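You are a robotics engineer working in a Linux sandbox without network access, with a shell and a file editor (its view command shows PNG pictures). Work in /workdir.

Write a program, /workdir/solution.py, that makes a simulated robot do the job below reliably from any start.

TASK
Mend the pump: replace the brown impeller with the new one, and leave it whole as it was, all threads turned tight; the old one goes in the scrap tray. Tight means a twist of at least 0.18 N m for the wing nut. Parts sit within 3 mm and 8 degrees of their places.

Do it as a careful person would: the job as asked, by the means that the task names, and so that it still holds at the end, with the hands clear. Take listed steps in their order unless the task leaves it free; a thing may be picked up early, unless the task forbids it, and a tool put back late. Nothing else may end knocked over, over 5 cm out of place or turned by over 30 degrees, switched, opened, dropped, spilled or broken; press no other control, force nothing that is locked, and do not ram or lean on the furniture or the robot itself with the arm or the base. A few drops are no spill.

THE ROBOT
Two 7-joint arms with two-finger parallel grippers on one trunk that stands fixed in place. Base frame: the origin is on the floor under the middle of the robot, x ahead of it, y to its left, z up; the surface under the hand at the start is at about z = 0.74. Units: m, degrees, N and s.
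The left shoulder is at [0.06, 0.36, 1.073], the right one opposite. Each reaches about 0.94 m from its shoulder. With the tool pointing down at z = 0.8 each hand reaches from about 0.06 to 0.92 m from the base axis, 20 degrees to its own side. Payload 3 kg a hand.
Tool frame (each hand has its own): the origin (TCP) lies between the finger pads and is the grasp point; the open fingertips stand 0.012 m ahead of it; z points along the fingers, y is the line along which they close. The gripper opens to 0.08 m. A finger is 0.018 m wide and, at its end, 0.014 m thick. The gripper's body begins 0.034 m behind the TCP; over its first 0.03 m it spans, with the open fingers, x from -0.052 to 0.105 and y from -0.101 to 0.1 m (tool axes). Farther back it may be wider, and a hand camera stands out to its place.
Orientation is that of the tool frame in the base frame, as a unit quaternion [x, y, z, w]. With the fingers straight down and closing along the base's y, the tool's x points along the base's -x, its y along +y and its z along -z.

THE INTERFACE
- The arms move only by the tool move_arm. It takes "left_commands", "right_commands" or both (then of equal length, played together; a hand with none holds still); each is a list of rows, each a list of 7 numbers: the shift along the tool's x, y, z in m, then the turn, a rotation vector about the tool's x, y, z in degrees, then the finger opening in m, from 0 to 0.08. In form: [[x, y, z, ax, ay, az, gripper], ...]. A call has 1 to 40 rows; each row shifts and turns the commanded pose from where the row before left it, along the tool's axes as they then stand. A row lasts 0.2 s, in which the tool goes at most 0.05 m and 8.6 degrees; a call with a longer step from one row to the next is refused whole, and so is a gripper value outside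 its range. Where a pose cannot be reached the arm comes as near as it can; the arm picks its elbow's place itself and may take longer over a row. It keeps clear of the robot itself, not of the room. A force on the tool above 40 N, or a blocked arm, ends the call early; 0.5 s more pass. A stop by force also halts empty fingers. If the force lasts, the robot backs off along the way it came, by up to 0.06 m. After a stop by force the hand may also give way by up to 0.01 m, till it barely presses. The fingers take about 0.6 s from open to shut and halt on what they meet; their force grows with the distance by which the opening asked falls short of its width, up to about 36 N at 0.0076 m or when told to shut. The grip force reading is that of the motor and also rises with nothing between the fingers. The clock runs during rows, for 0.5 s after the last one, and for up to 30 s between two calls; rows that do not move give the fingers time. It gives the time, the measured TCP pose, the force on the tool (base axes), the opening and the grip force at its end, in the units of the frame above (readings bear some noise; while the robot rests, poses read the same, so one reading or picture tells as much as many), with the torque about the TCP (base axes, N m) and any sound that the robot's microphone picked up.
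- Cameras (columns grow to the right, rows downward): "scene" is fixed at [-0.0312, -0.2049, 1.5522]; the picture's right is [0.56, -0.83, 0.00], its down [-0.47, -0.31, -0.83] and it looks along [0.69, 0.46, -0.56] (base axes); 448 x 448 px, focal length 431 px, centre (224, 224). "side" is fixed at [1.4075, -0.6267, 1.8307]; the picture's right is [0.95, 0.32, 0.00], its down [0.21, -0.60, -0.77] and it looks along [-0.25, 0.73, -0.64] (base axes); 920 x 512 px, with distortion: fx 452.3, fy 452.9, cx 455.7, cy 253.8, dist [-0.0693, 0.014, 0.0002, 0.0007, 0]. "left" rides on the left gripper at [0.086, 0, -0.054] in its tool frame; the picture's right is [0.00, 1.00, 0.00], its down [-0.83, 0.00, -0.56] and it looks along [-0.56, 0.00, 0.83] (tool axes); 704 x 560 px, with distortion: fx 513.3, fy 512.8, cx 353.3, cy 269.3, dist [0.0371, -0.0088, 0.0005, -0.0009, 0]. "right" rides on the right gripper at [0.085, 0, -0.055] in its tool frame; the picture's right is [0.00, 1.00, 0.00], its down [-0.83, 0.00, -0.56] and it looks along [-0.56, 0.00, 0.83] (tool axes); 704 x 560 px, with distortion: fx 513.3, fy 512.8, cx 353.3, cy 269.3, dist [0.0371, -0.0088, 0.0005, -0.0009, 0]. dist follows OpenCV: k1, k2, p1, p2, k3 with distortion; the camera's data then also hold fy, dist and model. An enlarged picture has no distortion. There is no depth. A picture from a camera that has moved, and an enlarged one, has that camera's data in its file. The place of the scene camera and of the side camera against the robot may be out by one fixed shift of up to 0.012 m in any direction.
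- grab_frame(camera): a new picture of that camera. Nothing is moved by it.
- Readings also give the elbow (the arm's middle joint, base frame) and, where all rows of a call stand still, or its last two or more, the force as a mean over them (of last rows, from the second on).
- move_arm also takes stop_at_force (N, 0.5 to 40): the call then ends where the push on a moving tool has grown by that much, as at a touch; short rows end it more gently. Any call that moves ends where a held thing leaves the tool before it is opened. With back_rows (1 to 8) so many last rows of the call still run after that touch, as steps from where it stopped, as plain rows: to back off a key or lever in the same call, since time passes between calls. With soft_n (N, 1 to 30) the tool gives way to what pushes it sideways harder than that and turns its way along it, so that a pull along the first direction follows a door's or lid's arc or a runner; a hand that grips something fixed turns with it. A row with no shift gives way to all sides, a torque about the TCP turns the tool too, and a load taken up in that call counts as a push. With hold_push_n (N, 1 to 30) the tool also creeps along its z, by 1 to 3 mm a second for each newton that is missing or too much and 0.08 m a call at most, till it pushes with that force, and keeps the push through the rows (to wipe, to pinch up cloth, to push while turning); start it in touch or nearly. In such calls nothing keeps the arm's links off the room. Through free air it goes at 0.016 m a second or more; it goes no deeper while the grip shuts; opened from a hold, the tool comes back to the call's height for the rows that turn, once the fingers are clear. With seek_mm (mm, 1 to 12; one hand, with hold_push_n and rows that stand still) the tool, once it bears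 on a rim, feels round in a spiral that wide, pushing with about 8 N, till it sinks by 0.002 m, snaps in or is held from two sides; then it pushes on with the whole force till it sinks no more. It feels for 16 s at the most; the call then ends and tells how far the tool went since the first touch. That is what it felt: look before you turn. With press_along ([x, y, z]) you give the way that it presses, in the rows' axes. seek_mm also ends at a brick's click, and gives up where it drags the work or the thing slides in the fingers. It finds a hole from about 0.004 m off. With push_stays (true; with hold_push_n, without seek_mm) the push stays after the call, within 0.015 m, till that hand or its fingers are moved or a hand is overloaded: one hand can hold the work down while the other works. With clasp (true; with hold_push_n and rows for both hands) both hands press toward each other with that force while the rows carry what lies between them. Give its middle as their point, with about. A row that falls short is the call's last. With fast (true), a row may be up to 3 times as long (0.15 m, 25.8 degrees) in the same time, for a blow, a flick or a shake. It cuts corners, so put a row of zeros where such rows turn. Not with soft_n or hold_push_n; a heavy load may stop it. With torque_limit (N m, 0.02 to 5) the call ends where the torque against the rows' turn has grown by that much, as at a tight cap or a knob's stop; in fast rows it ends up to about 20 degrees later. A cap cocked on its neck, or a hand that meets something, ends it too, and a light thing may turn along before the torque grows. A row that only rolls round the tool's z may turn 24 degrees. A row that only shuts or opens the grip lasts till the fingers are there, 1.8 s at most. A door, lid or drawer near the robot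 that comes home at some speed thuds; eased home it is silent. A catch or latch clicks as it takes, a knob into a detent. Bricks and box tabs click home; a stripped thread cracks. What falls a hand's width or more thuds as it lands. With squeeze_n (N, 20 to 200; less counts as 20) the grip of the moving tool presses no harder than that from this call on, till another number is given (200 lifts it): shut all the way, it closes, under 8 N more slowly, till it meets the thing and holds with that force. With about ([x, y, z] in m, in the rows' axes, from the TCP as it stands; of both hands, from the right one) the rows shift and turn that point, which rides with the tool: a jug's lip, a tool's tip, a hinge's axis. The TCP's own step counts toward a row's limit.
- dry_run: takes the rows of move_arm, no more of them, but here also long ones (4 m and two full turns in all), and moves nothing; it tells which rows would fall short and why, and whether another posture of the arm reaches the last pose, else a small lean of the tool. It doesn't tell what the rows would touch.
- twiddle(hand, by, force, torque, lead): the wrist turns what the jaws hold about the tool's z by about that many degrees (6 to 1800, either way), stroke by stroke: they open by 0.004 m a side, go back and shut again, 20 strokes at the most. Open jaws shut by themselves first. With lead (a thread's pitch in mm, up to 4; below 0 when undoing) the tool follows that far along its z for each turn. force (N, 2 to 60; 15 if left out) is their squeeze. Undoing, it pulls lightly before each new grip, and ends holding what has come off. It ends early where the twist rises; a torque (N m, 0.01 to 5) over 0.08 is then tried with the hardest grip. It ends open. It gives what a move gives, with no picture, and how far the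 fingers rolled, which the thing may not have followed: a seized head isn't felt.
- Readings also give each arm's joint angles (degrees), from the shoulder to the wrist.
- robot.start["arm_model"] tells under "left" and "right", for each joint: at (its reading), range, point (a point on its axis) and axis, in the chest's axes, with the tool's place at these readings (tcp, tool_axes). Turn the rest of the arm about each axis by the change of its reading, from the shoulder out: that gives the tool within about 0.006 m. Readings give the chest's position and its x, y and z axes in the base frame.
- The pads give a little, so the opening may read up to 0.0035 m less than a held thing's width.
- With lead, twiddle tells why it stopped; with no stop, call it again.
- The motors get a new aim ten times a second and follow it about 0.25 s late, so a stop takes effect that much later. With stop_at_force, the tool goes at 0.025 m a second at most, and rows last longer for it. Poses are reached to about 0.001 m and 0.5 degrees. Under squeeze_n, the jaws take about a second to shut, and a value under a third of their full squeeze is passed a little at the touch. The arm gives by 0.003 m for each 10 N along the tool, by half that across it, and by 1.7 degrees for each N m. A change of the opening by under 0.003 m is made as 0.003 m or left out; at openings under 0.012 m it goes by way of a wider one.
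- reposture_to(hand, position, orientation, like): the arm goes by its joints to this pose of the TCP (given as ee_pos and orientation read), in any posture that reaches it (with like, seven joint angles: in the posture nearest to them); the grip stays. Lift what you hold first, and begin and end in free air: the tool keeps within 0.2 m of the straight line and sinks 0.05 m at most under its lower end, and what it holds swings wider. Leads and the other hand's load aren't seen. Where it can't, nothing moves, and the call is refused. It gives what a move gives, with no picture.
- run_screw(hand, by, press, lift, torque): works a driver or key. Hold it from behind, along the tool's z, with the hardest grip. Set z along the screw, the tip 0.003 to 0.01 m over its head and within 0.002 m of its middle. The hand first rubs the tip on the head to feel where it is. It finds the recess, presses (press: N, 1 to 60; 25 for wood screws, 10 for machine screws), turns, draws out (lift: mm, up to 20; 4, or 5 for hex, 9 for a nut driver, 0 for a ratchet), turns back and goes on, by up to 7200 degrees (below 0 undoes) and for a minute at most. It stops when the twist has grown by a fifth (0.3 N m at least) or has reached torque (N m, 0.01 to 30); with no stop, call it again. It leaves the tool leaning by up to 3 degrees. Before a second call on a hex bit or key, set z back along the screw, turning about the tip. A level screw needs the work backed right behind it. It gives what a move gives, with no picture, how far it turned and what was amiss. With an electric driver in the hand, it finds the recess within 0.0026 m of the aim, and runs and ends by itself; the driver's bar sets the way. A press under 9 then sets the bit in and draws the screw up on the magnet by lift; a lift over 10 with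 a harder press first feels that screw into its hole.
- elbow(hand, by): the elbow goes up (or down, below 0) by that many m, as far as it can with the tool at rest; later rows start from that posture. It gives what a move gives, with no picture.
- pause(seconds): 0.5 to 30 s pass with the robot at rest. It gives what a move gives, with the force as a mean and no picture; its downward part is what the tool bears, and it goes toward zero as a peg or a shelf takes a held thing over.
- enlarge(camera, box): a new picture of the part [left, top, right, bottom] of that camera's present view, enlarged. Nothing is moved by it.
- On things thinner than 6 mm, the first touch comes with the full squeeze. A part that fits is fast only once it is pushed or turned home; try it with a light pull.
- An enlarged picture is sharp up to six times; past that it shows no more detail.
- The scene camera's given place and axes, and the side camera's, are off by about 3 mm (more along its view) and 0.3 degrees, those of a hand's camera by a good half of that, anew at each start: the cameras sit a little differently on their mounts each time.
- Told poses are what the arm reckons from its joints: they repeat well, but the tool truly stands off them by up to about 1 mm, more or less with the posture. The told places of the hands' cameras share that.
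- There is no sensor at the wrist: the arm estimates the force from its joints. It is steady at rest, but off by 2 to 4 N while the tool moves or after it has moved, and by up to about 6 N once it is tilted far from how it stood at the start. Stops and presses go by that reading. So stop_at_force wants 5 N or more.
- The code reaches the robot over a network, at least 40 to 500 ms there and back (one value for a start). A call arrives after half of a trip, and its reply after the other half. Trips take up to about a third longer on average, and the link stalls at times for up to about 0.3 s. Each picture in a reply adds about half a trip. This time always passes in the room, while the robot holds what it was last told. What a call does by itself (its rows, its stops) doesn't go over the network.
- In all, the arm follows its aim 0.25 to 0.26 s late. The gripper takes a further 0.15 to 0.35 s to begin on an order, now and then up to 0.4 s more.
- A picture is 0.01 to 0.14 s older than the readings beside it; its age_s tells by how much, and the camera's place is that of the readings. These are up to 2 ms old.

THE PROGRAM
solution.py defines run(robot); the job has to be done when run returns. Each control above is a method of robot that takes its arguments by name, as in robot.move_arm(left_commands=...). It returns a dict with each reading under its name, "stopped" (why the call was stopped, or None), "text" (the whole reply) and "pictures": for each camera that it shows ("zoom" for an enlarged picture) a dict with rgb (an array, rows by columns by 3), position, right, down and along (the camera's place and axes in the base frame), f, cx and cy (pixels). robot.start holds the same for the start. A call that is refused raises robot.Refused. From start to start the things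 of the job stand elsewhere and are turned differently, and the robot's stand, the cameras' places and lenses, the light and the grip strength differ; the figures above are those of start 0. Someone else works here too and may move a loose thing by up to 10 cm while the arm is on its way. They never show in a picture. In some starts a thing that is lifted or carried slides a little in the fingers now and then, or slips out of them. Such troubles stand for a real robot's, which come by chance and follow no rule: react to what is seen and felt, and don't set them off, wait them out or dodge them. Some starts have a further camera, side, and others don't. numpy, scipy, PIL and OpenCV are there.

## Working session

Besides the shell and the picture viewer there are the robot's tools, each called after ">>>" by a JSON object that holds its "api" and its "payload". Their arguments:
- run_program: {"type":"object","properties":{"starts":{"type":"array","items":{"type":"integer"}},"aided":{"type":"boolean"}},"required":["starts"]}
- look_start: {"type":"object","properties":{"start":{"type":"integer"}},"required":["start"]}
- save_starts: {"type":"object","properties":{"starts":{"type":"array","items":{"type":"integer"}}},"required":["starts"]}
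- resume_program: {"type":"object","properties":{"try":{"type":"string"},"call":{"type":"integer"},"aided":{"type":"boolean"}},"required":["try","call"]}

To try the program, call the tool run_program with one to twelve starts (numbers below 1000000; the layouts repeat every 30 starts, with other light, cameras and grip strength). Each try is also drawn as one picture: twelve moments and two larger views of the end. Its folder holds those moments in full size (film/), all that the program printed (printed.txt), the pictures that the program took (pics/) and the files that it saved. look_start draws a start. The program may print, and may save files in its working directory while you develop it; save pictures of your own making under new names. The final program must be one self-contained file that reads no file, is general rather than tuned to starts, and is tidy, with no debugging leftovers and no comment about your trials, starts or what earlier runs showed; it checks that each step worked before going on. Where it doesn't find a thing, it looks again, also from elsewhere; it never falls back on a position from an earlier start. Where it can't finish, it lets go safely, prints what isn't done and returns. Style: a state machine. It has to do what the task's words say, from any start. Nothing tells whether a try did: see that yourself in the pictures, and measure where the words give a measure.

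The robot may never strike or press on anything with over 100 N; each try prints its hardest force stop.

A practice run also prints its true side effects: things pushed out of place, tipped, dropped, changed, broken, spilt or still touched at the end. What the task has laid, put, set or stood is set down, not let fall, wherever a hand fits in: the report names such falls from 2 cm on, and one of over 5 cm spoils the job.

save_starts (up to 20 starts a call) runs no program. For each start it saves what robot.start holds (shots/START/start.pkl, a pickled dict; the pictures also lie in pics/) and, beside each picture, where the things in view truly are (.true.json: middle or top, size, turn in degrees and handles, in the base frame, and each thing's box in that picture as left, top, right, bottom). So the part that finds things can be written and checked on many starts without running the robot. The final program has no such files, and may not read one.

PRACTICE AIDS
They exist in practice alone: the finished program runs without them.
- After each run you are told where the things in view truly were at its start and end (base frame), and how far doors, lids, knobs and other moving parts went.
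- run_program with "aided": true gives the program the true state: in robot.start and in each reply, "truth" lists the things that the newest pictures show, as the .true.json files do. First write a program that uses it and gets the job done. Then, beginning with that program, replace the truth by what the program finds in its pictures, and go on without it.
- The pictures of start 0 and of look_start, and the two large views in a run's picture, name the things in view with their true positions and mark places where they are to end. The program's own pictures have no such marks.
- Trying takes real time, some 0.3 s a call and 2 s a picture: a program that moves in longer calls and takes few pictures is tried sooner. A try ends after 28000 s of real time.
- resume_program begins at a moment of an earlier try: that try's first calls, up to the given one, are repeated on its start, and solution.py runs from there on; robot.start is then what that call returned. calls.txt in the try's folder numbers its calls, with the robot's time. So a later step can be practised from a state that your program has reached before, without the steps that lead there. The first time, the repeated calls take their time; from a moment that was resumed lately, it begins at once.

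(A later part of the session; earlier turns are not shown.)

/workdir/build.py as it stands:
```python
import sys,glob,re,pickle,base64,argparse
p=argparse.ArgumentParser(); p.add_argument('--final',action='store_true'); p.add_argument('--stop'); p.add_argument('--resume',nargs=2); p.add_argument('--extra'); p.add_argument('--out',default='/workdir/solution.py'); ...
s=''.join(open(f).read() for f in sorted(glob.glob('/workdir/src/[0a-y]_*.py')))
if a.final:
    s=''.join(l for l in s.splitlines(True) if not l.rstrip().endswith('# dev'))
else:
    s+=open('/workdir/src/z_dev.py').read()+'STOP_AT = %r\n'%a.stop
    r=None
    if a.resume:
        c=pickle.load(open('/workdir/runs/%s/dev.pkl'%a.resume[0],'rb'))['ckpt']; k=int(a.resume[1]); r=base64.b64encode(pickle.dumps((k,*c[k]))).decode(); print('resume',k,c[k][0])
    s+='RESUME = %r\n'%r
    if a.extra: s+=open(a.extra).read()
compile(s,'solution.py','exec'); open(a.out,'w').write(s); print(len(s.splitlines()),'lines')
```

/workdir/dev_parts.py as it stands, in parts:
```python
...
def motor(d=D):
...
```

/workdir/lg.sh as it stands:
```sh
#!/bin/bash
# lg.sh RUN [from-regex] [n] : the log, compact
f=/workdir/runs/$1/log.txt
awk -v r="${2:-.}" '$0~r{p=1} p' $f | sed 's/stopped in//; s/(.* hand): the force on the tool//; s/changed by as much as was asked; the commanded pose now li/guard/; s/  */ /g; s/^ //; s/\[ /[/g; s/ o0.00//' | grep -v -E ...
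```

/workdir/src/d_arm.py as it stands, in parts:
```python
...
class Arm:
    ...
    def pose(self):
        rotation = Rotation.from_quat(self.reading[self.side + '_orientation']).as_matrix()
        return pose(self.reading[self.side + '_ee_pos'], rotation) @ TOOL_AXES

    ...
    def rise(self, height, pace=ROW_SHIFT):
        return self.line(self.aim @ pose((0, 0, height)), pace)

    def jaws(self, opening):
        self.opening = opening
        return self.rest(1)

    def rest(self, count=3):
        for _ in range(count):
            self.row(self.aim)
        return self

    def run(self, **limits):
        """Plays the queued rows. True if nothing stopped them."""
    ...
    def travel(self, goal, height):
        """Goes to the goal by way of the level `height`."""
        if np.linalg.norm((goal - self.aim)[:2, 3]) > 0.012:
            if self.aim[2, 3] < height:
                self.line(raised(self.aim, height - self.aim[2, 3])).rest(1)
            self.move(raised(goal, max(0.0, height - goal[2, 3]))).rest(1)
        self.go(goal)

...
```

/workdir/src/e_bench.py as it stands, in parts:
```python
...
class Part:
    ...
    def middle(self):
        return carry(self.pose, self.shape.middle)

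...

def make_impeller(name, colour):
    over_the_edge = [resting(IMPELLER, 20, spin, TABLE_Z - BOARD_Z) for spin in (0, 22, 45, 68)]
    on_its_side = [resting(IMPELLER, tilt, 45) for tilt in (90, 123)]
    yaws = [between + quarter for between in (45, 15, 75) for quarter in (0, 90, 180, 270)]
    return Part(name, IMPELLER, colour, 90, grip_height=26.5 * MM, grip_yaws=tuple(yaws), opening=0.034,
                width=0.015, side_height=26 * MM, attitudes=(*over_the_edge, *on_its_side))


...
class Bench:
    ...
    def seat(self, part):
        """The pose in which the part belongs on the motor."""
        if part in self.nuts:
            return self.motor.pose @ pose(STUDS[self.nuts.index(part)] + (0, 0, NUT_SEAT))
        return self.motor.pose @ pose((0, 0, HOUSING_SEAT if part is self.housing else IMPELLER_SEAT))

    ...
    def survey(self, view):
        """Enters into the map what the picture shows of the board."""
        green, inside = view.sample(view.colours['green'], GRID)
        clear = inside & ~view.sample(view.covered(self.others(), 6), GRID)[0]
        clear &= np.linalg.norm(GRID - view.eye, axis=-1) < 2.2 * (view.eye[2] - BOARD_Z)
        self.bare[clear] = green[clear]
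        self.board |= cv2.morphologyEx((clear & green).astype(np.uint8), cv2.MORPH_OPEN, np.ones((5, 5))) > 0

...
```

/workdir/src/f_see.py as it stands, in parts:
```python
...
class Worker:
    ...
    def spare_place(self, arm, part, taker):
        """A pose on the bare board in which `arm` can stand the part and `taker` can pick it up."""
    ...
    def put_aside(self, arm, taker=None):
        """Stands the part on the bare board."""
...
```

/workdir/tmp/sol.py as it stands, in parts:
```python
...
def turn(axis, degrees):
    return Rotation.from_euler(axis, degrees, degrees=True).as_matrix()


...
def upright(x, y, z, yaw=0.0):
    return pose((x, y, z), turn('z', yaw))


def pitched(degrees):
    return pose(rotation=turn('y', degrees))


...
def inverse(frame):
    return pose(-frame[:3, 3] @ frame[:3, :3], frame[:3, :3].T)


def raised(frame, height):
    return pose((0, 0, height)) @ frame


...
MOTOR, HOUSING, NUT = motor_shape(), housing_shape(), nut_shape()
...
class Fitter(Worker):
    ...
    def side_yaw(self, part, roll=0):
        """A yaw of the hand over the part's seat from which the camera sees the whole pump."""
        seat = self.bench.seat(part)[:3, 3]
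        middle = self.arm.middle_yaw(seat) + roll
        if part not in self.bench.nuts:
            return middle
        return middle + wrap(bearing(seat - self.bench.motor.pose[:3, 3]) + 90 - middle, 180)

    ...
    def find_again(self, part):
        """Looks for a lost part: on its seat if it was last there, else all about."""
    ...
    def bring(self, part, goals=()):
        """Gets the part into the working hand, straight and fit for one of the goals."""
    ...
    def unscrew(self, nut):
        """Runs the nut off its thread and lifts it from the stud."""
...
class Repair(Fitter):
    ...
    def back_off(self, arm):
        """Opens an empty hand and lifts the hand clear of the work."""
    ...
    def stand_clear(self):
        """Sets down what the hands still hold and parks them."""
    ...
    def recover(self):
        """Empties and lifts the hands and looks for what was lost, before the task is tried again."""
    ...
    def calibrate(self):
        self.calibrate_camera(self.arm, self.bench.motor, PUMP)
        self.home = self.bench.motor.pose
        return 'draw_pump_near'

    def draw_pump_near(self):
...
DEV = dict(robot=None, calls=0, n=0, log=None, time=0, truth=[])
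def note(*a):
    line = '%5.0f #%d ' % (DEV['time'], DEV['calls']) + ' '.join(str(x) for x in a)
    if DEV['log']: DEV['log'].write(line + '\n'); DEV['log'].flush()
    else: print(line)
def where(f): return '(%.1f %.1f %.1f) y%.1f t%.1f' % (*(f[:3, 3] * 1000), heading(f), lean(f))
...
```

```bash
cd /workdir && cat > tmp/x6.py <<'EOF'
def truth_of(part):
    t = [x for x in DEV['truth'] if ('nut' if part.shape is NUT else 'impeller') in x['name']]
    t.sort(key=lambda x: np.linalg.norm(np.array(x['centre']) - part.middle))
    return [(x['centre'], x['yaw'], x['tilt']) for x in t[:1]], part.middle.round(4)
def EXTRA(job, state):
    job.survey(); job.calibrate(); job.draw_pump_near()
    arm, bench = job.arm, job.bench
    nut = bench.nuts[1]
    job.unscrew(nut); arm.rise(0.012, 0.004).run()
    rng = np.random.default_rng(int(bench.motor.pose[0, 3] * 1e4))
    for trial in range(6):
        part = nut if trial < 4 else bench.new
        try:
            if trial == 4:
                if arm.load: job.put_aside(arm)
                job.bring(part)
            frame = job.spare_place(arm, part, arm)
            hand = frame @ inverse(part.grip)
            hand = raised(hand, 0.025) @ (pose(rotation=turn('x', 30 if trial % 2 else -30)) if trial < 4 else pitched(50))
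            if trial < 4: hand = raised(hand, 0.015)
            if trial in (2, 3):
                hand = raised(frame @ inverse(part.grip), 0)
                c = bench.seat(nut)[:3, 3]
                hand = upright(*(c + np.r_[rng.normal(0, 0.012, 2), 0.075]), job.side_yaw(nut))
            job.travel(arm, hand)
            arm.load, part.place, part.pose = None, 'lost', arm.pose @ part.grip
            arm.jaws(0.04).rest(5).run()
            note('DROPPED', trial, where(part.pose))
            job.back_off(arm)
            job.find_again(part)
            note('FOUND', part.place, where(part.pose), truth_of(part))
            if part.place == 'pump': part.place = 'bench'
            for k in range(3):
                try:
                    job.bring(part); break
                except Trouble as t:
                    note('TROUBLE', t); job.setbacks += 1; job.recover()
            job.setbacks = 0
            note('BROUGHT', arm.load is part)
            if arm.load is None: break
        except Trouble as t:
            note('FAILED', t, truth_of(part)); break
    job.stand_clear()
EOF
python3 build.py --extra tmp/x6.py
```

```text
2259 lines
```

>>> {"api": "run_program", "payload": {"starts": [0,4,7,13,15,2], "aided": true}}

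```text
start 0: the program ran to its end; ended at 651 s after 368 calls; force stops 0; side effects: none; picture: runs/024_start0/film.png
truly, at the start (base frame, m): drain pump motor middle [0.566, 0.159, 0.784], turned -121.0 degrees; impeller middle [0.572, 0.008, 0.762], turned 160.0 degrees; pump housing middle [0.566, 0.159, 0.832], turned -121.0 degrees; wing nut middle [0.609, 0.133, 0.817], turned -121.0 degrees; wing nut middle [0.562, 0.215, 0.817], turned -121.0 degrees; wing nut middle [0.515, 0.137, 0.817], turned -121.0 degrees; scrap tray top [0.612, -0.132, 0.754], turned -91.0 degrees; scrap tray middle [0.612, -0.132, 0.761], turned -91.0 degrees; green parts board middle [0.575, 0.159, 0.745], turned -91.0 degrees; drain pump leaflet middle [0.878, 0.205, 0.873], turned -90.0 degrees
truly, at the end (base frame, m): drain pump motor middle [0.566, 0.159, 0.784], turned -121.0 degrees; impeller middle [0.572, 0.008, 0.762], turned 160.0 degrees; pump housing middle [0.566, 0.159, 0.832], turned -121.0 degrees; wing nut middle [0.609, 0.133, 0.817], turned -121.0 degrees; wing nut middle [0.56, 0.198, 0.813], turned 4.0 degrees; wing nut middle [0.515, 0.137, 0.817], turned -121.0 degrees; scrap tray top [0.612, -0.132, 0.754], turned -91.0 degrees

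start 4: the program ran to its end; ended at 555 s after 307 calls; force stops 1, the hardest at 40 N; side effects: none; picture: runs/024_start4/film.png
truly, at the start (base frame, m): drain pump motor middle [0.528, 0.314, 0.784], turned -69.0 degrees; impeller middle [0.429, 0.065, 0.757], turned 49.0 degrees; pump housing middle [0.528, 0.314, 0.832], turned -69.0 degrees; wing nut middle [0.575, 0.332, 0.817], turned -69.0 degrees; wing nut middle [0.481, 0.346, 0.817], turned -69.0 degrees; wing nut middle [0.514, 0.26, 0.817], turned -69.0 degrees; scrap tray top [0.563, -0.032, 0.754], turned 1.0 degrees; scrap tray middle [0.563, -0.032, 0.761], turned 1.0 degrees; green parts board middle [0.588, 0.221, 0.745], turned -88.0 degrees
truly, at the end (base frame, m): drain pump motor middle [0.528, 0.314, 0.784], turned -69.0 degrees; impeller middle [0.428, 0.065, 0.757], turned 49.0 degrees; pump housing middle [0.527, 0.314, 0.832], turned -69.0 degrees; wing nut middle [0.574, 0.332, 0.817], turned -69.0 degrees; wing nut middle [0.494, 0.343, 0.817], turned -127.0 degrees; wing nut middle [0.514, 0.26, 0.817], turned -69.0 degrees; scrap tray top [0.563, -0.032, 0.754], turned 1.0 degrees

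start 7: the program ran to its end; ended at 1081 s after 574 calls; force stops 0; side effects: none; picture: runs/024_start7/film.png
truly, at the start (base frame, m): drain pump motor middle [0.622, 0.191, 0.784], turned -93.0 degrees; impeller middle [0.715, -0.088, 0.762], turned 162.0 degrees; pump housing middle [0.621, 0.191, 0.832], turned -93.0 degrees; wing nut middle [0.672, 0.188, 0.817], turned -93.0 degrees; wing nut middle [0.592, 0.238, 0.817], turned -93.0 degrees; wing nut middle [0.586, 0.147, 0.817], turned -93.0 degrees; scrap tray top [0.736, -0.2, 0.754], turned -88.0 degrees; scrap tray middle [0.736, -0.2, 0.761], turned -88.0 degrees; green parts board middle [0.687, 0.089, 0.745], turned -88.0 degrees
truly, at the end (base frame, m): drain pump motor middle [0.621, 0.191, 0.784], turned -93.0 degrees; impeller middle [0.715, -0.088, 0.762], turned 162.0 degrees; pump housing middle [0.621, 0.191, 0.832], turned -93.0 degrees; wing nut middle [0.671, 0.188, 0.817], turned -93.0 degrees; wing nut middle [0.607, -0.007, 0.762], turned -53.0 degrees; wing nut middle [0.586, 0.147, 0.817], turned -93.0 degrees; scrap tray top [0.736, -0.2, 0.754], turned -88.0 degrees

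start 13: the program ran to its end; ended at 471 s after 247 calls; force stops 0; side effects: none; picture: runs/024_start13/film.png
truly, at the start (base frame, m): drain pump motor middle [0.793, 0.078, 0.784], turned -68.0 degrees; impeller middle [0.752, 0.318, 0.762], turned -20.0 degrees; pump housing middle [0.793, 0.077, 0.832], turned -68.0 degrees; wing nut middle [0.84, 0.096, 0.817], turned -68.0 degrees; wing nut middle [0.746, 0.108, 0.817], turned -68.0 degrees; wing nut middle [0.78, 0.023, 0.817], turned -68.0 degrees; scrap tray top [0.779, -0.091, 0.754], turned -91.0 degrees; green parts board middle [0.743, 0.2, 0.745], turned -91.0 degrees; scrap tray middle [0.779, -0.091, 0.761], turned -91.0 degrees
truly, at the end (base frame, m): drain pump motor middle [0.752, 0.095, 0.784], turned -68.0 degrees; impeller middle [0.752, 0.318, 0.762], turned -20.0 degrees; pump housing middle [0.752, 0.094, 0.832], turned -68.0 degrees; wing nut middle [0.798, 0.113, 0.817], turned -68.0 degrees; wing nut middle [0.668, 0.244, 0.756], turned -42.0 degrees; wing nut middle [0.739, 0.04, 0.817], turned -68.0 degrees; scrap tray top [0.779, -0.091, 0.754], turned -91.0 degrees

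start 15: the program ran to its end; ended at 546 s after 248 calls; force stops 0; side effects: none; picture: runs/024_start15/film.png
truly, at the start (base frame, m): drain pump motor middle [0.751, -0.089, 0.784], turned -94.0 degrees; impeller middle [0.533, -0.093, 0.759], turned 0.0 degrees; pump housing middle [0.75, -0.089, 0.832], turned -94.0 degrees; wing nut middle [0.8, -0.093, 0.817], turned -94.0 degrees; wing nut middle [0.721, -0.041, 0.817], turned -94.0 degrees; wing nut middle [0.715, -0.133, 0.817], turned -94.0 degrees; scrap tray top [0.735, -0.254, 0.754], turned -90.0 degrees; green parts board middle [0.697, 0.037, 0.745], turned -90.0 degrees; scrap tray middle [0.735, -0.254, 0.761], turned -90.0 degrees; drain pump leaflet middle [0.972, 0.022, 0.873], turned -89.0 degrees
truly, at the end (base frame, m): drain pump motor middle [0.743, -0.092, 0.784], turned -94.0 degrees; impeller middle [0.532, -0.093, 0.759], turned 0.0 degrees; pump housing middle [0.742, -0.092, 0.832], turned -94.0 degrees; wing nut middle [0.793, -0.095, 0.817], turned -94.0 degrees; wing nut middle [0.723, -0.06, 0.817], turned 25.0 degrees; wing nut middle [0.707, -0.135, 0.817], turned -94.0 degrees; scrap tray top [0.735, -0.254, 0.754], turned -90.0 degrees

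start 2: the program ran to its end; ended at 716 s after 390 calls; force stops 1, the hardest at 40 N; side effects: pump wing nut2 on the floor; picture: runs/024_start2/film.png
truly, at the start (base frame, m): drain pump motor middle [0.803, 0.129, 0.784], turned -87.0 degrees; impeller middle [0.633, 0.01, 0.762], turned 178.0 degrees; pump housing middle [0.802, 0.129, 0.832], turned -87.0 degrees; wing nut middle [0.853, 0.132, 0.817], turned -87.0 degrees; wing nut middle [0.768, 0.173, 0.817], turned -87.0 degrees; wing nut middle [0.772, 0.082, 0.817], turned -87.0 degrees; scrap tray top [0.779, -0.144, 0.754], turned -90.0 degrees; scrap tray middle [0.779, -0.144, 0.761], turned -90.0 degrees; green parts board middle [0.739, 0.146, 0.745], turned -90.0 degrees
truly, at the end (base frame, m): drain pump motor middle [0.76, 0.143, 0.784], turned -88.0 degrees; impeller middle [0.633, 0.01, 0.762], turned 178.0 degrees; pump housing middle [0.759, 0.143, 0.832], turned -88.0 degrees; wing nut middle [0.81, 0.145, 0.817], turned -87.0 degrees; wing nut middle [0.094, 2.36, 0.006], turned -76.0 degrees; wing nut middle [0.729, 0.096, 0.817], turned -87.0 degrees; scrap tray top [0.779, -0.144, 0.754], turned -90.0 degrees
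```

```bash
cd /workdir; for s in 0 4 7 13 15 2; do echo "--- $s"; ./lg.sh 024_start$s DROPPED 45 'settle|spot|refit|grip moved'; done
```

```text
--- 0
167 #96 DROPPED 0 (492.3 -9.8 793.0) y34.3 t29.9
182 #105 size up wing nut 2 (480.3 11.5 758.4) y-154.6 t112.2 s0.76 n374 v30
182 #105 FOUND bench (480.3 11.5 758.4) y-154.6 t112.2 ([([0.476, 0.02, 0.755], 25.0, 111)], array([0.4763, 0.0201, 0.7546]))
194 #111 size up wing nut 2 (480.3 11.4 758.3) y-154.9 t112.1 s0.78 n387 v33
194 #112 dry (473.5 26.2 762.1) y-65.5 t26.0 every row is in reach
194 #113 dry (473.5 26.2 769.9) y-65.5 t50.0 every row is in reach
210 #119 stop left row 7 guard [0.7 2. 0.9] (472.7 27.3 764.9) y-65.5 t26.0
210 #119 pinch height 2.8 [0.7 2. 0.9] (473.5 26.2 762.1) y-65.5 t26.0
212 #120 pinch wing nut 2 0.0276 [1. 1.4 -0.4]
219 #124 stop left row 6 guard [-2.5 1. 1.9] (474.1 26.5 772.3) y-65.5 t50.2
220 #125 release height 2.4 [-2.6 0.7 1.4] 0.0276 (473.4 28.5 753.7) y-154.9 t36.0
236 #136 grasp wing nut 2 0.0025 [-3.5 0.9 1.2]
237 #138 load wing nut 2 (0.5 -0.1 -25.9) y-0.3 t0.6 s0.92 n75 v39
237 #138 BROUGHT True
244 #140 DROPPED 1 (647.0 2.3 792.7) y12.5 t30.0
259 #149 size up wing nut 2 (643.1 31.5 756.4) y-162.0 t97.1 s0.66 n339 v43
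259 #149 FOUND bench (643.1 31.5 756.4) y-162.0 t97.1 ([([0.642, 0.041, 0.756], 4.0, 97)], array([0.6421, 0.0416, 0.7551]))
271 #155 size up wing nut 2 (643.3 31.5 756.3) y-162.0 t96.9 s0.64 n329 v46
278 #157 dry (638.4 39.3 762.4) y60.0 t0.0 every row is in reach
290 #163 stop left row 8 guard [-1.7 1.3 0.9] (638.7 38.7 762.1) y59.9 t0.2
290 #163 pinch height -0.3 [-1.7 1.3 0.9] (638.4 39.3 762.4) y60.0 t0.0
292 #164 pinch wing nut 2 0.0279 [-1.7 1.3 1. ]
302 #169 release height -0.7 [-1.8 2.9 4.2] 0.0279 (502.7 -10.5 756.5) y-3.2 t96.8
314 #177 size up wing nut 2 (503.3 -9.4 756.4) y-3.5 t97.1 s0.77 n390 v51
314 #178 dry (498.6 -26.1 762.4) y-105.9 t43.0 every row is in reach
314 #179 dry (498.6 -26.1 770.6) y-105.9 t30.0 every row is in reach
330 #185 stop left row 6 guard [0. -0.3 2.7] (498.4 -27.7 765.0) y-106.1 t43.1
330 #185 pinch height 2.6 [0. -0.3 2.7] (498.6 -26.1 762.4) y-105.9 t43.0
332 #186 pinch wing nut 2 0.0279 [0. -0.5 2. ]
340 #190 stop left row 7 guard [-0.2 1.8 1. ] (498.3 -27.4 773.4) y-106.1 t30.0
341 #191 release height 2.8 [-0.2 1.7 0.8] 0.0279 (497.3 -30.0 752.8) y-3.6 t24.0
356 #203 grasp wing nut 2 0.0025 [0.7 1.5 1.7]
357 #205 load wing nut 2 (-0.1 -0.2 -25.0) y-0.2 t0.7 s0.94 n75 v56
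357 #205 BROUGHT True
363 #207 DROPPED 2 (549.0 212.2 855.7) y0.3 t0.6
378 #216 size up wing nut 2 (465.9 260.2 756.4) y92.9 t97.4 s0.71 n359 v60
378 #216 FOUND bench (465.9 260.2 756.4) y92.9 t97.4 ([([0.475, 0.263, 0.756], 106.0, 97)], array([0.4758, 0.2627, 0.755 ]))
389 #222 size up wing nut 2 (465.9 260.3 756.1) y93.3 t97.1 s0.68 n347 v63
396 #224 dry (472.4 266.1 762.2) y-15.0 t0.0 every row is in reach
408 #230 stop left row 8 guard [-0.6 0.9 1.1] (472.6 265.8 762.2) y-14.9 t0.0
408 #230 pinch height 0.0 [-0.6 0.9 1.1] (472.4 266.1 762.2) y-15.0 t0.0
409 #231 pinch wing nut 2 0.0274 [-0.6 0.9 1. ]
420 #236 release height -0.7 [-2.1 3.1 3.6] 0.0274 (502.1 -10.1 756.3) y-27.3 t97.4
432 #244 size up wing nut 2 (503.0 -9.5 756.3) y-28.2 t97.1 s0.71 n364 v68
432 #245 dry (498.2 -26.2 762.3) y-106.1 t43.0 every row is in reach
--- 4
163 #88 DROPPED 0 (481.8 511.2 792.9) y33.8 t29.8
180 #97 size up wing nut 2 (483.3 507.5 749.8) y29.5 t0.1 s0.82 n402 v27
180 #97 FOUND bench (483.3 507.5 749.8) y29.5 t0.0 ([([0.483, 0.507, 0.76], 29.0, 0)], array([0.4833, 0.5075, 0.7601]))
196 #107 grasp wing nut 2 0.0027 [-0.5 -0.5 2.4]
197 #109 load wing nut 2 (-0.2 -0.0 -24.8) y-0.2 t1.1 s0.94 n78 v30
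197 #109 BROUGHT True
204 #111 DROPPED 1 (553.8 511.0 792.5) y30.7 t30.1
219 #120 size up wing nut 2 (571.3 486.8 756.4) y35.7 t96.8 s0.71 n375 v34
219 #120 FOUND bench (571.3 486.8 756.4) y35.7 t96.8 ([([0.579, 0.48, 0.756], 48.0, 97)], array([0.5787, 0.4798, 0.7552]))
231 #126 size up wing nut 2 (571.3 486.9 756.6) y34.8 t97.2 s0.74 n389 v37
238 #128 dry (574.7 477.6 762.6) y0.0 t0.0 every row is in reach
250 #134 stop left row 7 guard [-1.8 -1.9 0.7] (574.2 477.0 762.6) y-0.1 t0.0
250 #134 pinch height 0.0 [-1.8 -1.9 0.7] (574.7 477.6 762.6) y0.0 t0.0
252 #135 pinch wing nut 2 0.0273 [-1.3 -2.2 0.1]
261 #140 release height -0.6 [-1.1 -0.2 0.7] 0.0273 (649.2 471.0 756.4) y-1.8 t97.2
274 #148 size up wing nut 2 (648.7 470.5 756.6) y-2.7 t97.2 s0.74 n377 v42
274 #149 dry (651.5 453.4 762.6) y99.4 t26.0 every row is in reach
274 #150 dry (651.5 453.4 770.4) y99.4 t50.0 every row is in reach
292 #156 stop left row 7 guard [-3.9 0.5 0.6] (652.6 452.4 765.3) y99.4 t26.1
292 #156 pinch height 2.7 [-3.9 0.5 0.6] (651.5 453.4 762.6) y99.4 t26.0
294 #157 pinch wing nut 2 0.0275 [-1. 1.1 0. ]
302 #161 release height 1.4 [-4.2 -1.8 7.3] 0.0275 (650.9 449.4 751.8) y-2.9 t21.0
319 #173 grasp wing nut 2 0.0027 [-2.3 0.9 0.8]
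320 #174 stop left row 5 (left hand): the held thing left the tool; the commanded pose is now the measured one [-1.2 0.2 0.5] (651.2 452.7 810.5) y-1.
322 #175 TROUBLE the wing nut 2 slipped out of the fingers
336 #184 size up wing nut 2 (651.9 452.6 749.3) y-0.2 t0.4 s0.82 n391 v50
352 #194 grasp wing nut 2 0.0024 [-1.4 -0.2 -0.8]
354 #196 load wing nut 2 (0.1 0.2 -24.8) y0.1 t0.3 s0.93 n73 v53
354 #196 BROUGHT True
361 #198 DROPPED 2 (483.4 365.5 856.5) y-126.6 t0.4
376 #207 size up wing nut 2 (460.2 418.1 749.7) y172.6 t0.2 s0.75 n359 v57
376 #207 FOUND bench (460.2 418.1 749.7) y172.6 t0.0 ([([0.46, 0.418, 0.76], -7.0, 0)], array([0.4602, 0.4181, 0.76 ]))
388 #213 size up wing nut 2 (460.1 417.9 749.7) y-7.1 t0.1 s0.80 n383 v60
392 #215 dry (460.1 417.8 762.7) y-75.0 t0.0 every row is in reach
402 #219 stop left row 8 guard [-0.7 -0.9 0.2] (460.4 418.1 762.4) y-74.8 t0.0
402 #219 pinch height -0.3 [-0.7 -0.9 0.2] (460.1 417.8 762.7) y-75.0 t0.0
404 #220 pinch wing nut 2 0.0032 [-1. -0.9 0.1]
415 #225 stop left row 7 passed its limit at 40 N (the readings are from after the [-2.3 -1.3 0.9] (489.2 499.6 762.6) y32.9 t0.1
417 #226 release height 0.5 [-1.9 -0.2 2. ] 0.0032 (489.9 499.8 750.8) y100.6 t0.3
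437 #240 grasp wing nut 2 0.0027 [-1.3 -0.9 0.4]
438 #242 load wing nut 2 (0.1 0.1 -24.6) y-0.2 t0.6 s0.94 n74 v66
438 #242 BROUGHT True
445 #244 DROPPED 3 (494.1 343.0 858.4) y-127.3 t0.4
460 #253 size up wing nut 2 (506.6 371.2 757.7) y47.5 t9.0 s0.24 n89 v70
475 #261 size up wing nut 2 (463.9 334.8 750.5) y56.2 t6.6 s0.13 n34 v74
--- 7
154 #87 DROPPED 0 (602.3 8.8 793.1) y42.2 t30.3
170 #96 size up wing nut 2 (587.8 22.5 756.7) y-124.8 t97.3 s0.72 n358 v27
170 #96 FOUND bench (587.8 22.5 756.7) y-124.8 t97.3 ([([0.582, 0.031, 0.756], 41.0, 97)], array([0.5809, 0.03 , 0.7554]))
181 #102 size up wing nut 2 (587.9 22.7 757.0) y-123.8 t97.6 s0.69 n349 v30
187 #104 dry (580.0 25.8 762.8) y-75.0 t0.0 every row is in reach
196 #107 stop left row 9 guard [-2.4 0.6 -0.2] (580.6 26.0 762.4) y-75.0 t0.2
196 #107 pinch height -0.4 [-2.4 0.6 -0.2] (580.0 25.8 762.8) y-75.0 t0.0
197 #108 pinch wing nut 2 0.0273 [-2.4 0.7 -0.3]
207 #113 release height -0.7 [-2.1 -0.6 2. ] 0.0273 (614.2 371.3 756.9) y170.1 t97.6
214 #116 short left [0.002 -0.0003 0.0003 -0.0007 0.0044 -0.0008] (611.1 358.7 895.7) y72.1 t0.0
221 #122 size up wing nut 2 (613.7 370.6 757.0) y169.1 t97.8 s0.73 n371 v35
221 #123 dry (620.5 386.5 762.9) y66.8 t43.0 every row is in reach
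221 #124 dry (620.5 386.5 771.2) y66.8 t30.0 every row is in reach
237 #129 stop left row 6 guard [-2.4 0.6 1.8] (621.4 387.8 765.0) y66.8 t42.9
237 #129 pinch height 2.1 [-2.4 0.6 1.8] (620.5 386.5 762.9) y66.8 t43.0
239 #130 pinch wing nut 2 0.0276 [-2.4 0.8 1.8]
246 #134 release height 1.1 [-2.3 3.5 5.3] 0.0276 (621.4 388.6 752.0) y169.1 t24.8
259 #145 grasp wing nut 2 0.0025 [-3.3 1.9 0.4]
260 #147 load wing nut 2 (-0.2 -0.6 -24.5) y-0.1 t0.7 s0.93 n73 v41
260 #147 BROUGHT True
267 #149 DROPPED 1 (644.0 11.4 793.7) y-16.8 t29.8
282 #158 size up wing nut 2 (646.6 20.1 756.7) y174.7 t97.8 s0.66 n338 v45
282 #158 FOUND bench (646.6 20.1 756.7) y174.7 t97.8 ([([0.651, 0.031, 0.756], -19.0, 97)], array([0.6496, 0.0298, 0.7553]))
293 #164 size up wing nut 2 (646.7 20.1 756.9) y175.3 t97.7 s0.68 n349 v48
300 #166 dry (645.1 29.7 762.9) y30.0 t0.0 every row is in reach
312 #172 stop left row 9 guard [-1.8 0.1 1.4] (645.4 29.5 762.6) y30.1 t0.0
312 #172 pinch height -0.3 [-1.8 0.1 1.4] (645.1 29.7 762.9) y30.0 t0.0
314 #173 pinch wing nut 2 0.0273 [-1.1 0.2 0.3]
322 #178 release height -0.7 [-3.4 1.1 2.5] 0.0273 (593.9 -18.7 757.1) y158.3 t97.8
333 #186 size up wing nut 2 (593.7 -18.4 756.8) y158.6 t97.8 s0.71 n370 v53
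333 #187 dry (603.4 -4.0 762.7) y-123.9 t26.0 every row is in reach
333 #188 dry (603.4 -4.0 770.5) y-123.9 t50.0 every row is in reach
348 #194 stop left row 8 guard [-2.1 1.7 -0.9] (604.0 -2.8 765.2) y-123.9 t26.0
348 #194 pinch height 2.5 [-2.1 1.7 -0.9] (603.4 -4.0 762.7) y-123.9 t26.0
349 #195 pinch wing nut 2 0.0273 [-2.4 1.3 -1.6]
357 #199 release height 1.0 [-3.9 4.9 7.9] 0.0273 (605.0 -1.7 751.5) y158.8 t21.6
372 #211 grasp wing nut 2 0.0022 [-2.6 1.3 1.2]
374 #213 load wing nut 2 (-0.1 -0.2 -25.6) y-179.5 t1.0 s0.95 n77 v58
374 #213 BROUGHT True
380 #215 DROPPED 2 (614.1 239.8 856.1) y-150.2 t1.0
394 #224 size up wing nut 2 (761.2 327.9 756.9) y100.4 t97.4 s0.69 n349 v62
394 #224 FOUND bench (761.2 327.9 756.9) y100.4 t97.4 ([([0.772, 0.328, 0.756], 86.0, 97)], array([0.7714, 0.3275, 0.7556]))
406 #230 size up wing nut 2 (761.2 327.9 756.7) y99.4 t97.6 s0.67 n344 v65
411 #232 dry (770.2 331.9 762.6) y-45.0 t0.0 every row is in reach
422 #237 stop left row 8 guard [-2. 0.2 0.6] (770.4 331.8 762.1) y-45.3 t0.3
--- 13
183 #99 DROPPED 0 (661.0 280.4 793.4) y36.7 t30.1
199 #108 size up wing nut 2 (630.4 311.0 756.5) y-101.7 t96.7 s0.64 n315 v29
199 #108 FOUND bench (630.4 311.0 756.5) y-101.7 t96.7 ([([0.621, 0.315, 0.756], 62.0, 97)], array([0.6212, 0.3154, 0.7553]))
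211 #114 size up wing nut 2 (630.6 310.9 756.3) y-103.1 t96.7 s0.66 n326 v32
217 #116 dry (620.6 311.0 762.4) y-75.0 t0.0 every row is in reach
229 #122 stop left row 8 guard [-0.4 0.4 0.7] (620.8 312.0 762.8) y-75.0 t0.2
229 #122 pinch height 0.4 [-0.4 0.4 0.7] (620.6 311.0 762.4) y-75.0 t0.0
231 #123 pinch wing nut 2 0.0274 [0.1 0.5 -0.3]
241 #128 release height -0.4 [-1. 0.3 3.1] 0.0274 (672.7 279.4 756.1) y4.6 t96.9
252 #136 size up wing nut 2 (672.2 280.6 756.5) y5.9 t97.0 s0.61 n304 v37
258 #138 dry (675.3 271.0 762.6) y30.0 t0.0 every row is in reach
271 #144 stop left row 9 guard [0.4 0.3 -0.7] (675.9 269.9 762.7) y30.0 t0.0
271 #144 pinch height 0.1 [0.4 0.3 -0.7] (675.3 271.0 762.6) y30.0 t0.0
273 #145 pinch wing nut 2 0.0269 [0.3 -0.2 -0.8]
280 #150 release height -0.3 [-1.3 -0.4 4.2] 0.0269 (671.2 281.9 756.5) y4.8 t97.0
291 #158 size up wing nut 2 (671.7 281.2 756.6) y5.2 t96.6 s0.64 n315 v42
291 #159 dry (669.3 264.0 762.6) y82.2 t26.0 every row is in reach
291 #160 dry (669.3 264.0 770.4) y82.2 t50.0 every row is in reach
308 #166 stop left row 7 guard [0.4 0.9 0.2] (668.9 262.8 765.2) y82.3 t26.0
308 #166 pinch height 2.6 [0.4 0.9 0.2] (669.3 264.0 762.6) y82.2 t26.0
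310 #167 pinch wing nut 2 0.0154 [1.3 -0.9 5.2]
318 #171 stop left row 7 guard [1.4 1.2 -1.5] (669.2 263.9 772.5) y82.5 t49.7
319 #172 release height 2.1 [1.5 1.2 -1.6] 0.0154 (668.1 258.6 751.5) y5.2 t20.9
324 #176 TROUBLE the left hand cannot get at the wing nut 2
337 #183 size up wing nut 2 (667.1 249.2 756.6) y-25.5 t97.1 s0.63 n317 v48
343 #185 dry (662.0 245.1 762.6) y60.0 t0.0 every row is in reach
353 #189 stop left row 8 guard [-0.2 -0.1 0.6] (662.5 244.8 762.6) y60.1 t0.1
353 #189 pinch height -0.0 [-0.2 -0.1 0.6] (662.0 245.1 762.6) y60.0 t0.0
355 #190 pinch wing nut 2 0.0 [-0.1 -0.5 -0.2]
355 #191 TROUBLE the fingers missed the wing nut 2
371 #200 size up wing nut 2 (653.4 201.5 756.3) y91.4 t97.1 s0.61 n312 v53
383 #206 size up wing nut 2 (653.5 201.4 756.5) y91.1 t97.2 s0.61 n311 v56
389 #208 dry (661.1 203.3 762.5) y-30.0 t15.0 every row is in reach
398 #211 stop left row 8 guard [-0.1 -0.3 0.2] (660.2 203.6 764.6) y-30.1 t14.8
398 #211 pinch height 2.1 [-0.1 -0.3 0.2] (661.1 203.3 762.5) y-30.0 t15.0
400 #212 pinch wing nut 2 0.0269 [-0.2 -0.5 -0.2]
410 #217 release height 1.7 [-1. 1.2 7.4] 0.0271 (672.2 278.5 756.5) y3.0 t96.8
423 #225 size up wing nut 2 (672.1 278.8 756.8) y4.2 t96.9 s0.63 n315 v61
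430 #227 dry (672.6 272.4 762.8) y75.0 t0.0 every row is in reach
442 #233 stop left row 8 guard [0.5 0.5 -0.4] (673.2 272.4 762.5) y75.2 t0.2
442 #233 pinch height -0.3 [0.5 0.5 -0.4] (672.6 272.4 762.8) y75.0 t0.0
444 #234 pinch wing nut 2 0.0 [0.3 0.5 -0.3]
444 #235 TROUBLE the fingers missed the wing nut 2
460 #244 size up wing nut 2 (675.2 252.2 756.4) y-53.9 t97.0 s0.65 n322 v66
460 #244 BROUGHT False
--- 15
223 #102 DROPPED 0 (611.3 -242.8 793.1) y179.2 t29.8
242 #111 size up wing nut 2 (601.3 -279.4 756.5) y-14.6 t97.6 s0.69 n344 v31
242 #111 FOUND bench (601.3 -279.4 756.5) y-14.6 t97.6 ([([0.601, -0.291, 0.756], 0.0, 97)], array([0.6009, -0.2896, 0.7551]))
257 #117 size up wing nut 2 (601.3 -279.3 756.4) y-15.8 t97.4 s0.67 n330 v34
257 #118 dry (600.6 -296.7 762.3) y-92.3 t43.0 every row is in reach
257 #119 dry (600.6 -296.7 770.5) y-92.3 t30.0 every row is in reach
276 #125 stop right row 6 changed by as much as was asked; the commanded pose now l [0.4 -1.1 -0.3] (600.9 -298.4 765.4) y-92.2 t43.1
276 #125 pinch height 3.1 [0.4 -1.1 -0.3] (600.6 -296.7 762.3) y-92.3 t43.0
278 #126 pinch wing nut 2 0.0278 [0.4 -1. -0.3]
287 #130 stop right row 6 changed by as much as was asked; the commanded pose now l [-0.8 0.8 0.4] (601.0 -297.0 773.5) y-92.3 t30.1
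288 #131 release height 3.0 [-0.5 0.7 0.3] 0.0278 (601.1 -299.9 751.9) y-15.9 t24.1
308 #143 grasp wing nut 2 0.0025 [-1.2 -0.3 1.8]
310 #145 load wing nut 2 (0.6 0.5 -25.5) y0.0 t0.9 s0.93 n73 v39
310 #145 BROUGHT True
318 #147 DROPPED 1 (610.5 -216.6 793.2) y-1.4 t30.0
338 #156 size up wing nut 2 (584.0 -213.5 756.7) y-131.8 t95.7 s0.61 n311 v43
338 #156 FOUND bench (584.0 -213.5 756.7) y-131.8 t95.7 ([([0.575, -0.209, 0.756], 63.0, 97)], array([0.5749, -0.2087, 0.7557]))
352 #162 size up wing nut 2 (583.9 -213.4 756.7) y-129.6 t96.2 s0.60 n307 v46
370 #170 size up wing nut 2 (584.0 -213.3 756.4) y-131.5 t95.8 s0.59 n300 v50
389 #178 size up wing nut 2 (583.8 -213.4 756.8) y-131.7 t96.3 s0.58 n299 v54
407 #186 size up wing nut 2 (583.9 -213.2 756.4) y-130.5 t95.7 s0.59 n302 v58
426 #194 size up wing nut 2 (583.9 -213.3 756.5) y-130.9 t95.8 s0.59 n302 v62
446 #202 size up wing nut 2 (584.1 -213.6 756.3) y-128.9 t96.4 s0.64 n330 v66
460 #208 size up wing nut 2 (584.2 -213.7 756.5) y-129.6 t96.2 s0.63 n322 v69
460 #209 dry (568.9 -205.5 762.5) y-28.3 t26.0 every row is in reach
460 #210 dry (568.9 -205.5 770.3) y-28.3 t50.0 every row is in reach
480 #216 stop right row 6 changed by as much as was asked; the commanded pose now l [0.7 -2. 2.1] (567.4 -205.4 765.4) y-28.3 t25.8
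480 #216 pinch height 2.9 [0.7 -2. 2.1] (568.9 -205.5 762.5) y-28.3 t26.0
482 #217 pinch wing nut 2 0.0155 [-0.7 0. 4.6]
491 #221 stop right row 6 changed by as much as was asked; the commanded pose now l [-0.5 0.5 -1. ] (570.1 -205.8 773.7) y-28.5 t50.1
492 #222 release height 3.4 [-0.6 0.7 -1.3] 0.0155 (565.7 -203.1 753.1) y-129.9 t20.2
513 #234 grasp wing nut 2 0.0025 [-2. -0.6 2.5]
515 #236 load wing nut 2 (-0.9 0.6 -24.9) y179.9 t0.4 s0.93 n79 v74
515 #236 BROUGHT True
522 #238 DROPPED 2 (723.8 -59.5 857.2) y-152.4 t0.2
537 #244 short right [0.0373 0.0046 0.0002 0.0003 -0.004 0.1094] (778.2 -56.4 990.0) y-170.6 t0.0
538 #245 short right [3.620e-02 4.500e-03 -1.000e-04 2.000e-04 -2.000e-03 1.154e-01] (778.2 -56.4 990.0) y-170.6 t0.0
539 #246 short right [3.630e-02 4.600e-03 -1.000e-04 2.200e-03 -1.800e-03 1.154e-01] (778.2 -56.4 990.0) y-170.6 t0.0
539 #246 FAILED the right arm cannot get to its place ([([0.723, -0.06, 0.817], 25.0, 0)], array([0.7237, -0.0595, 0.8675]))
541 #247 short right [-0.382 -0.4053 0.0836 0. 0. 3.0936] (360.0 -468.1 1080.0) y0.0 t0.0
--- 2
198 #105 DROPPED 0 (633.7 421.9 793.4) y20.6 t29.9
215 #114 size up wing nut 2 (617.2 415.3 756.4) y-74.5 t97.0 s0.69 n358 v32
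215 #114 FOUND bench (617.2 415.3 756.4) y-74.5 t97.0 ([([0.608, 0.415, 0.756], 90.0, 97)], array([0.607 , 0.415 , 0.7552]))
228 #120 size up wing nut 2 (617.3 415.3 756.8) y-76.1 t96.9 s0.67 n347 v35
228 #121 dry (599.9 414.7 762.8) y1.7 t26.0 every row is in reach
228 #122 dry (599.9 414.7 770.6) y1.7 t50.0 every row is in reach
245 #128 stop left row 8 guard [1.8 -1.7 2.6] (599.0 414.2 764.7) y1.6 t26.1
245 #128 pinch height 1.9 [1.8 -1.7 2.6] (599.9 414.7 762.8) y1.7 t26.0
247 #129 stop left row 3 passed its limit at 40 N (the readings are from after the [0.2 -5.3 3.5] (598.8 413.0 768.3) y1.5 t26.2
247 #129 pinch wing nut 2 0.009 [0.2 -5.3 3.5]
254 #133 stop left row 6 guard [-0.8 1.2 -4.1] (599.8 415.2 775.2) y2.0 t50.1
256 #134 release height 4.6 [-0.8 1.2 -4.1] 0.0086 (593.0 416.6 754.5) y-75.5 t20.6
276 #146 size up wing nut 2 (879.9 494.2 762.3) y179.8 t83.0 s0.23 n58 v42
293 #154 size up wing nut 2 none v46
336 #176 size up wing nut 2 none v57
347 #179 SOUND heard: thud, thud, thud
350 #180 SOUND heard: thud, thud, thud, thud
368 #193 TROUBLE the wing nut 2 is nowhere to be seen
462 #243 short left [-0.0018 0.0006 -0.001 0. 0.002 -0.004 ] (420.0 -20.0 1180.0) y0.0 t0.0
501 #267 short right [-0.0004 0.0018 -0.0012 0. 0. 0. ] (380.0 -360.0 1030.0) y0.0 t0.0
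505 #271 TROUBLE the wing nut 2 is nowhere to be seen
618 #333 short left [0.0012 0.0003 -0.0018 0. -0.002 -0.004 ] (360.0 468.1 1080.0) y0.0 t0.0
626 #337 short right [0.0004 0.0015 -0.0014 0. 0. 0. ] (420.0 20.0 1180.0) y0.0 t0.0
643 #349 TROUBLE the wing nut 2 is nowhere to be seen
670 #361 short left [0.0021 0.0007 -0.0009 0.002 0.004 0.006 ] (420.0 -20.0 1180.0) y0.0 t0.0
683 #370 short left [0.0015 -0.001 -0.0009 -0.006 0. -0.004 ] (380.0 360.0 1030.0) y0.0 t0.0
713 #389 BROUGHT False
```

```bash
cd /workdir; for s in 0 7; do echo "--- $s"; ./lg.sh 024_start$s 'DROPPED 3' 30 'settle|refit|grip moved'; done; echo "--- 4";  ./lg.sh 024_start4 'DROPPED 3' 16 'settle|refit|grip moved'; echo "--- 7 tail"; ./lg.sh 024_start7 'DROPPED 3' 400 'settle|spot|refit|grip moved|dry|guard' | tail -32
```

```text
--- 0
481 #275 DROPPED 3 (561.7 212.4 855.6) y179.9 t0.4
485 #278 pump (562.7 161.2 749.8) y-121.0 t0.1 s0.79 n404 v75
485 #279 seated wing nut 2 (561.8 215.3 806.7) y-31.2 t1.2 s0.33 n53 v76
485 #279 on seat (-0.0 -0.0 -0.1) y89.8 t1.1
488 #281 spot wing nut 2 (559.5 207.3 811.5) y20.7 t97.8 s0.77 o0.40 n92 v77
497 #287 spot wing nut 2 (559.7 208.6 812.1) y16.0 t94.7 s0.72 o0.32 n82 v80
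497 #287 spot wing nut 2 (559.3 207.6 812.3) y17.3 t97.3 s0.78 o0.44 n111 v80
497 #287 spot wing nut 2 (522.2 199.6 750.0) y77.3 t0.0 s0.91 o0.34 n8 v80
497 #287 size up wing nut 2 (572.8 230.2 760.5) y9.5 t93.4 s0.12 n35 v80
502 #289 spot wing nut 2 (559.4 209.2 814.7) y21.0 t97.4 s0.70 o0.38 n100 v81
511 #295 spot wing nut 2 (559.5 208.1 812.2) y14.3 t91.8 s0.72 o0.32 n86 v84
511 #295 spot wing nut 2 (559.0 207.7 812.5) y17.6 t97.4 s0.78 o0.43 n113 v84
511 #295 spot wing nut 2 (524.8 198.3 749.9) y87.9 t0.0 s0.97 o0.23 n4 v84
511 #295 size up wing nut 2 (575.0 227.1 762.6) y4.7 t101.6 s0.18 n47 v84
517 #297 spot wing nut 2 (578.9 235.1 749.9) y45.0 t0.0 s0.98 o0.29 n1 v85
522 #299 spot wing nut 2 (557.7 208.8 810.7) y24.3 t100.3 s0.72 o0.38 n77 v86
533 #305 spot wing nut 2 (559.4 208.7 811.9) y15.4 t94.8 s0.72 o0.33 n90 v89
533 #305 spot wing nut 2 (559.2 207.5 812.6) y16.5 t97.5 s0.77 o0.43 n110 v89
533 #305 spot wing nut 2 (522.4 198.3 749.9) y76.4 t0.0 s0.74 o0.33 n10 v89
533 #305 size up wing nut 2 (574.2 228.9 766.8) y25.3 t101.4 s0.14 n40 v89
539 #307 spot wing nut 2 (559.7 207.1 810.7) y14.8 t95.5 s0.78 o0.29 n93 v90
548 #313 spot wing nut 2 (559.5 208.5 812.3) y16.7 t94.9 s0.73 o0.32 n86 v93
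548 #313 spot wing nut 2 (559.1 207.6 812.7) y17.0 t97.2 s0.79 o0.43 n114 v93
548 #313 spot wing nut 2 (521.2 210.6 757.2) y15.0 t96.8 s0.93 o0.30 n1 v93
548 #313 size up wing nut 2 (574.5 229.6 762.2) y20.1 t96.7 s0.11 n32 v93
554 #315 spot wing nut 2 (547.4 195.3 827.3) y-34.5 t134.8 s0.55 o0.30 n59 v94
563 #321 spot wing nut 2 (559.6 208.5 812.3) y15.1 t96.3 s0.73 o0.33 n88 v97
563 #321 spot wing nut 2 (559.4 207.5 812.4) y16.2 t97.0 s0.73 o0.43 n106 v97
563 #321 spot wing nut 2 (559.1 208.2 813.8) y18.6 t98.0 s0.81 o0.44 n125 v97
563 #321 size up wing nut 2 (576.1 227.2 758.9) y10.6 t96.5 s0.20 n50 v97
--- 7
--- 4
445 #244 DROPPED 3 (494.1 343.0 858.4) y-127.3 t0.4
450 #247 spot wing nut 2 (494.3 343.0 805.7) y53.5 t0.2 s0.80 o0.36 n113 v67
460 #253 spot wing nut 2 (494.1 343.4 806.5) y53.1 t0.3 s0.81 o0.43 n111 v70
460 #253 spot wing nut 2 (493.8 342.9 806.3) y53.2 t0.0 s0.84 o0.38 n114 v70
460 #253 spot wing nut 2 (493.4 342.8 806.0) y53.3 t0.7 s0.82 o0.37 n115 v70
460 #253 size up wing nut 2 (506.6 371.2 757.7) y47.5 t9.0 s0.24 n89 v70
464 #255 spot wing nut 2 (493.7 342.9 805.9) y53.0 t0.3 s0.77 o0.43 n106 v71
475 #261 spot wing nut 2 (507.5 361.5 774.3) y149.3 t131.1 s0.87 o0.24 n14 v74
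475 #261 spot wing nut 2 (494.1 343.1 805.9) y53.2 t0.0 s0.83 o0.38 n113 v74
475 #261 spot wing nut 2 (492.8 342.8 805.3) y53.1 t0.2 s0.85 o0.37 n119 v74
475 #261 size up wing nut 2 (463.9 334.8 750.5) y56.2 t6.6 s0.13 n34 v74
481 #263 spot wing nut 2 (508.6 377.4 772.5) y-122.7 t125.7 s0.82 o0.26 n24 v75
490 #269 spot wing nut 2 (493.6 343.4 806.5) y53.1 t0.2 s0.83 o0.43 n127 v78
490 #269 spot wing nut 2 (494.2 342.5 805.8) y53.1 t0.2 s0.87 o0.41 n129 v78
490 #269 spot wing nut 2 (492.7 342.4 805.7) y53.3 t0.1 s0.80 o0.41 n109 v78
490 #269 size up wing nut 2 (504.2 368.2 754.4) y54.8 t8.5 s0.19 n64 v78
--- 7 tail
```

```bash
cd /workdir && python3 show.py 024_start0 4 450 34:200,200,500,500 35:200,200,500,500 024_start13/43:200,200,500,500 024_start13/44:200,200,500,500 024_start13/49:200,200,500,500 024_start13/62:200,200,500,500 024_start15/70:200,200,500,500 024_start2/36:200,200,500,500
```

```text
(no output)
```

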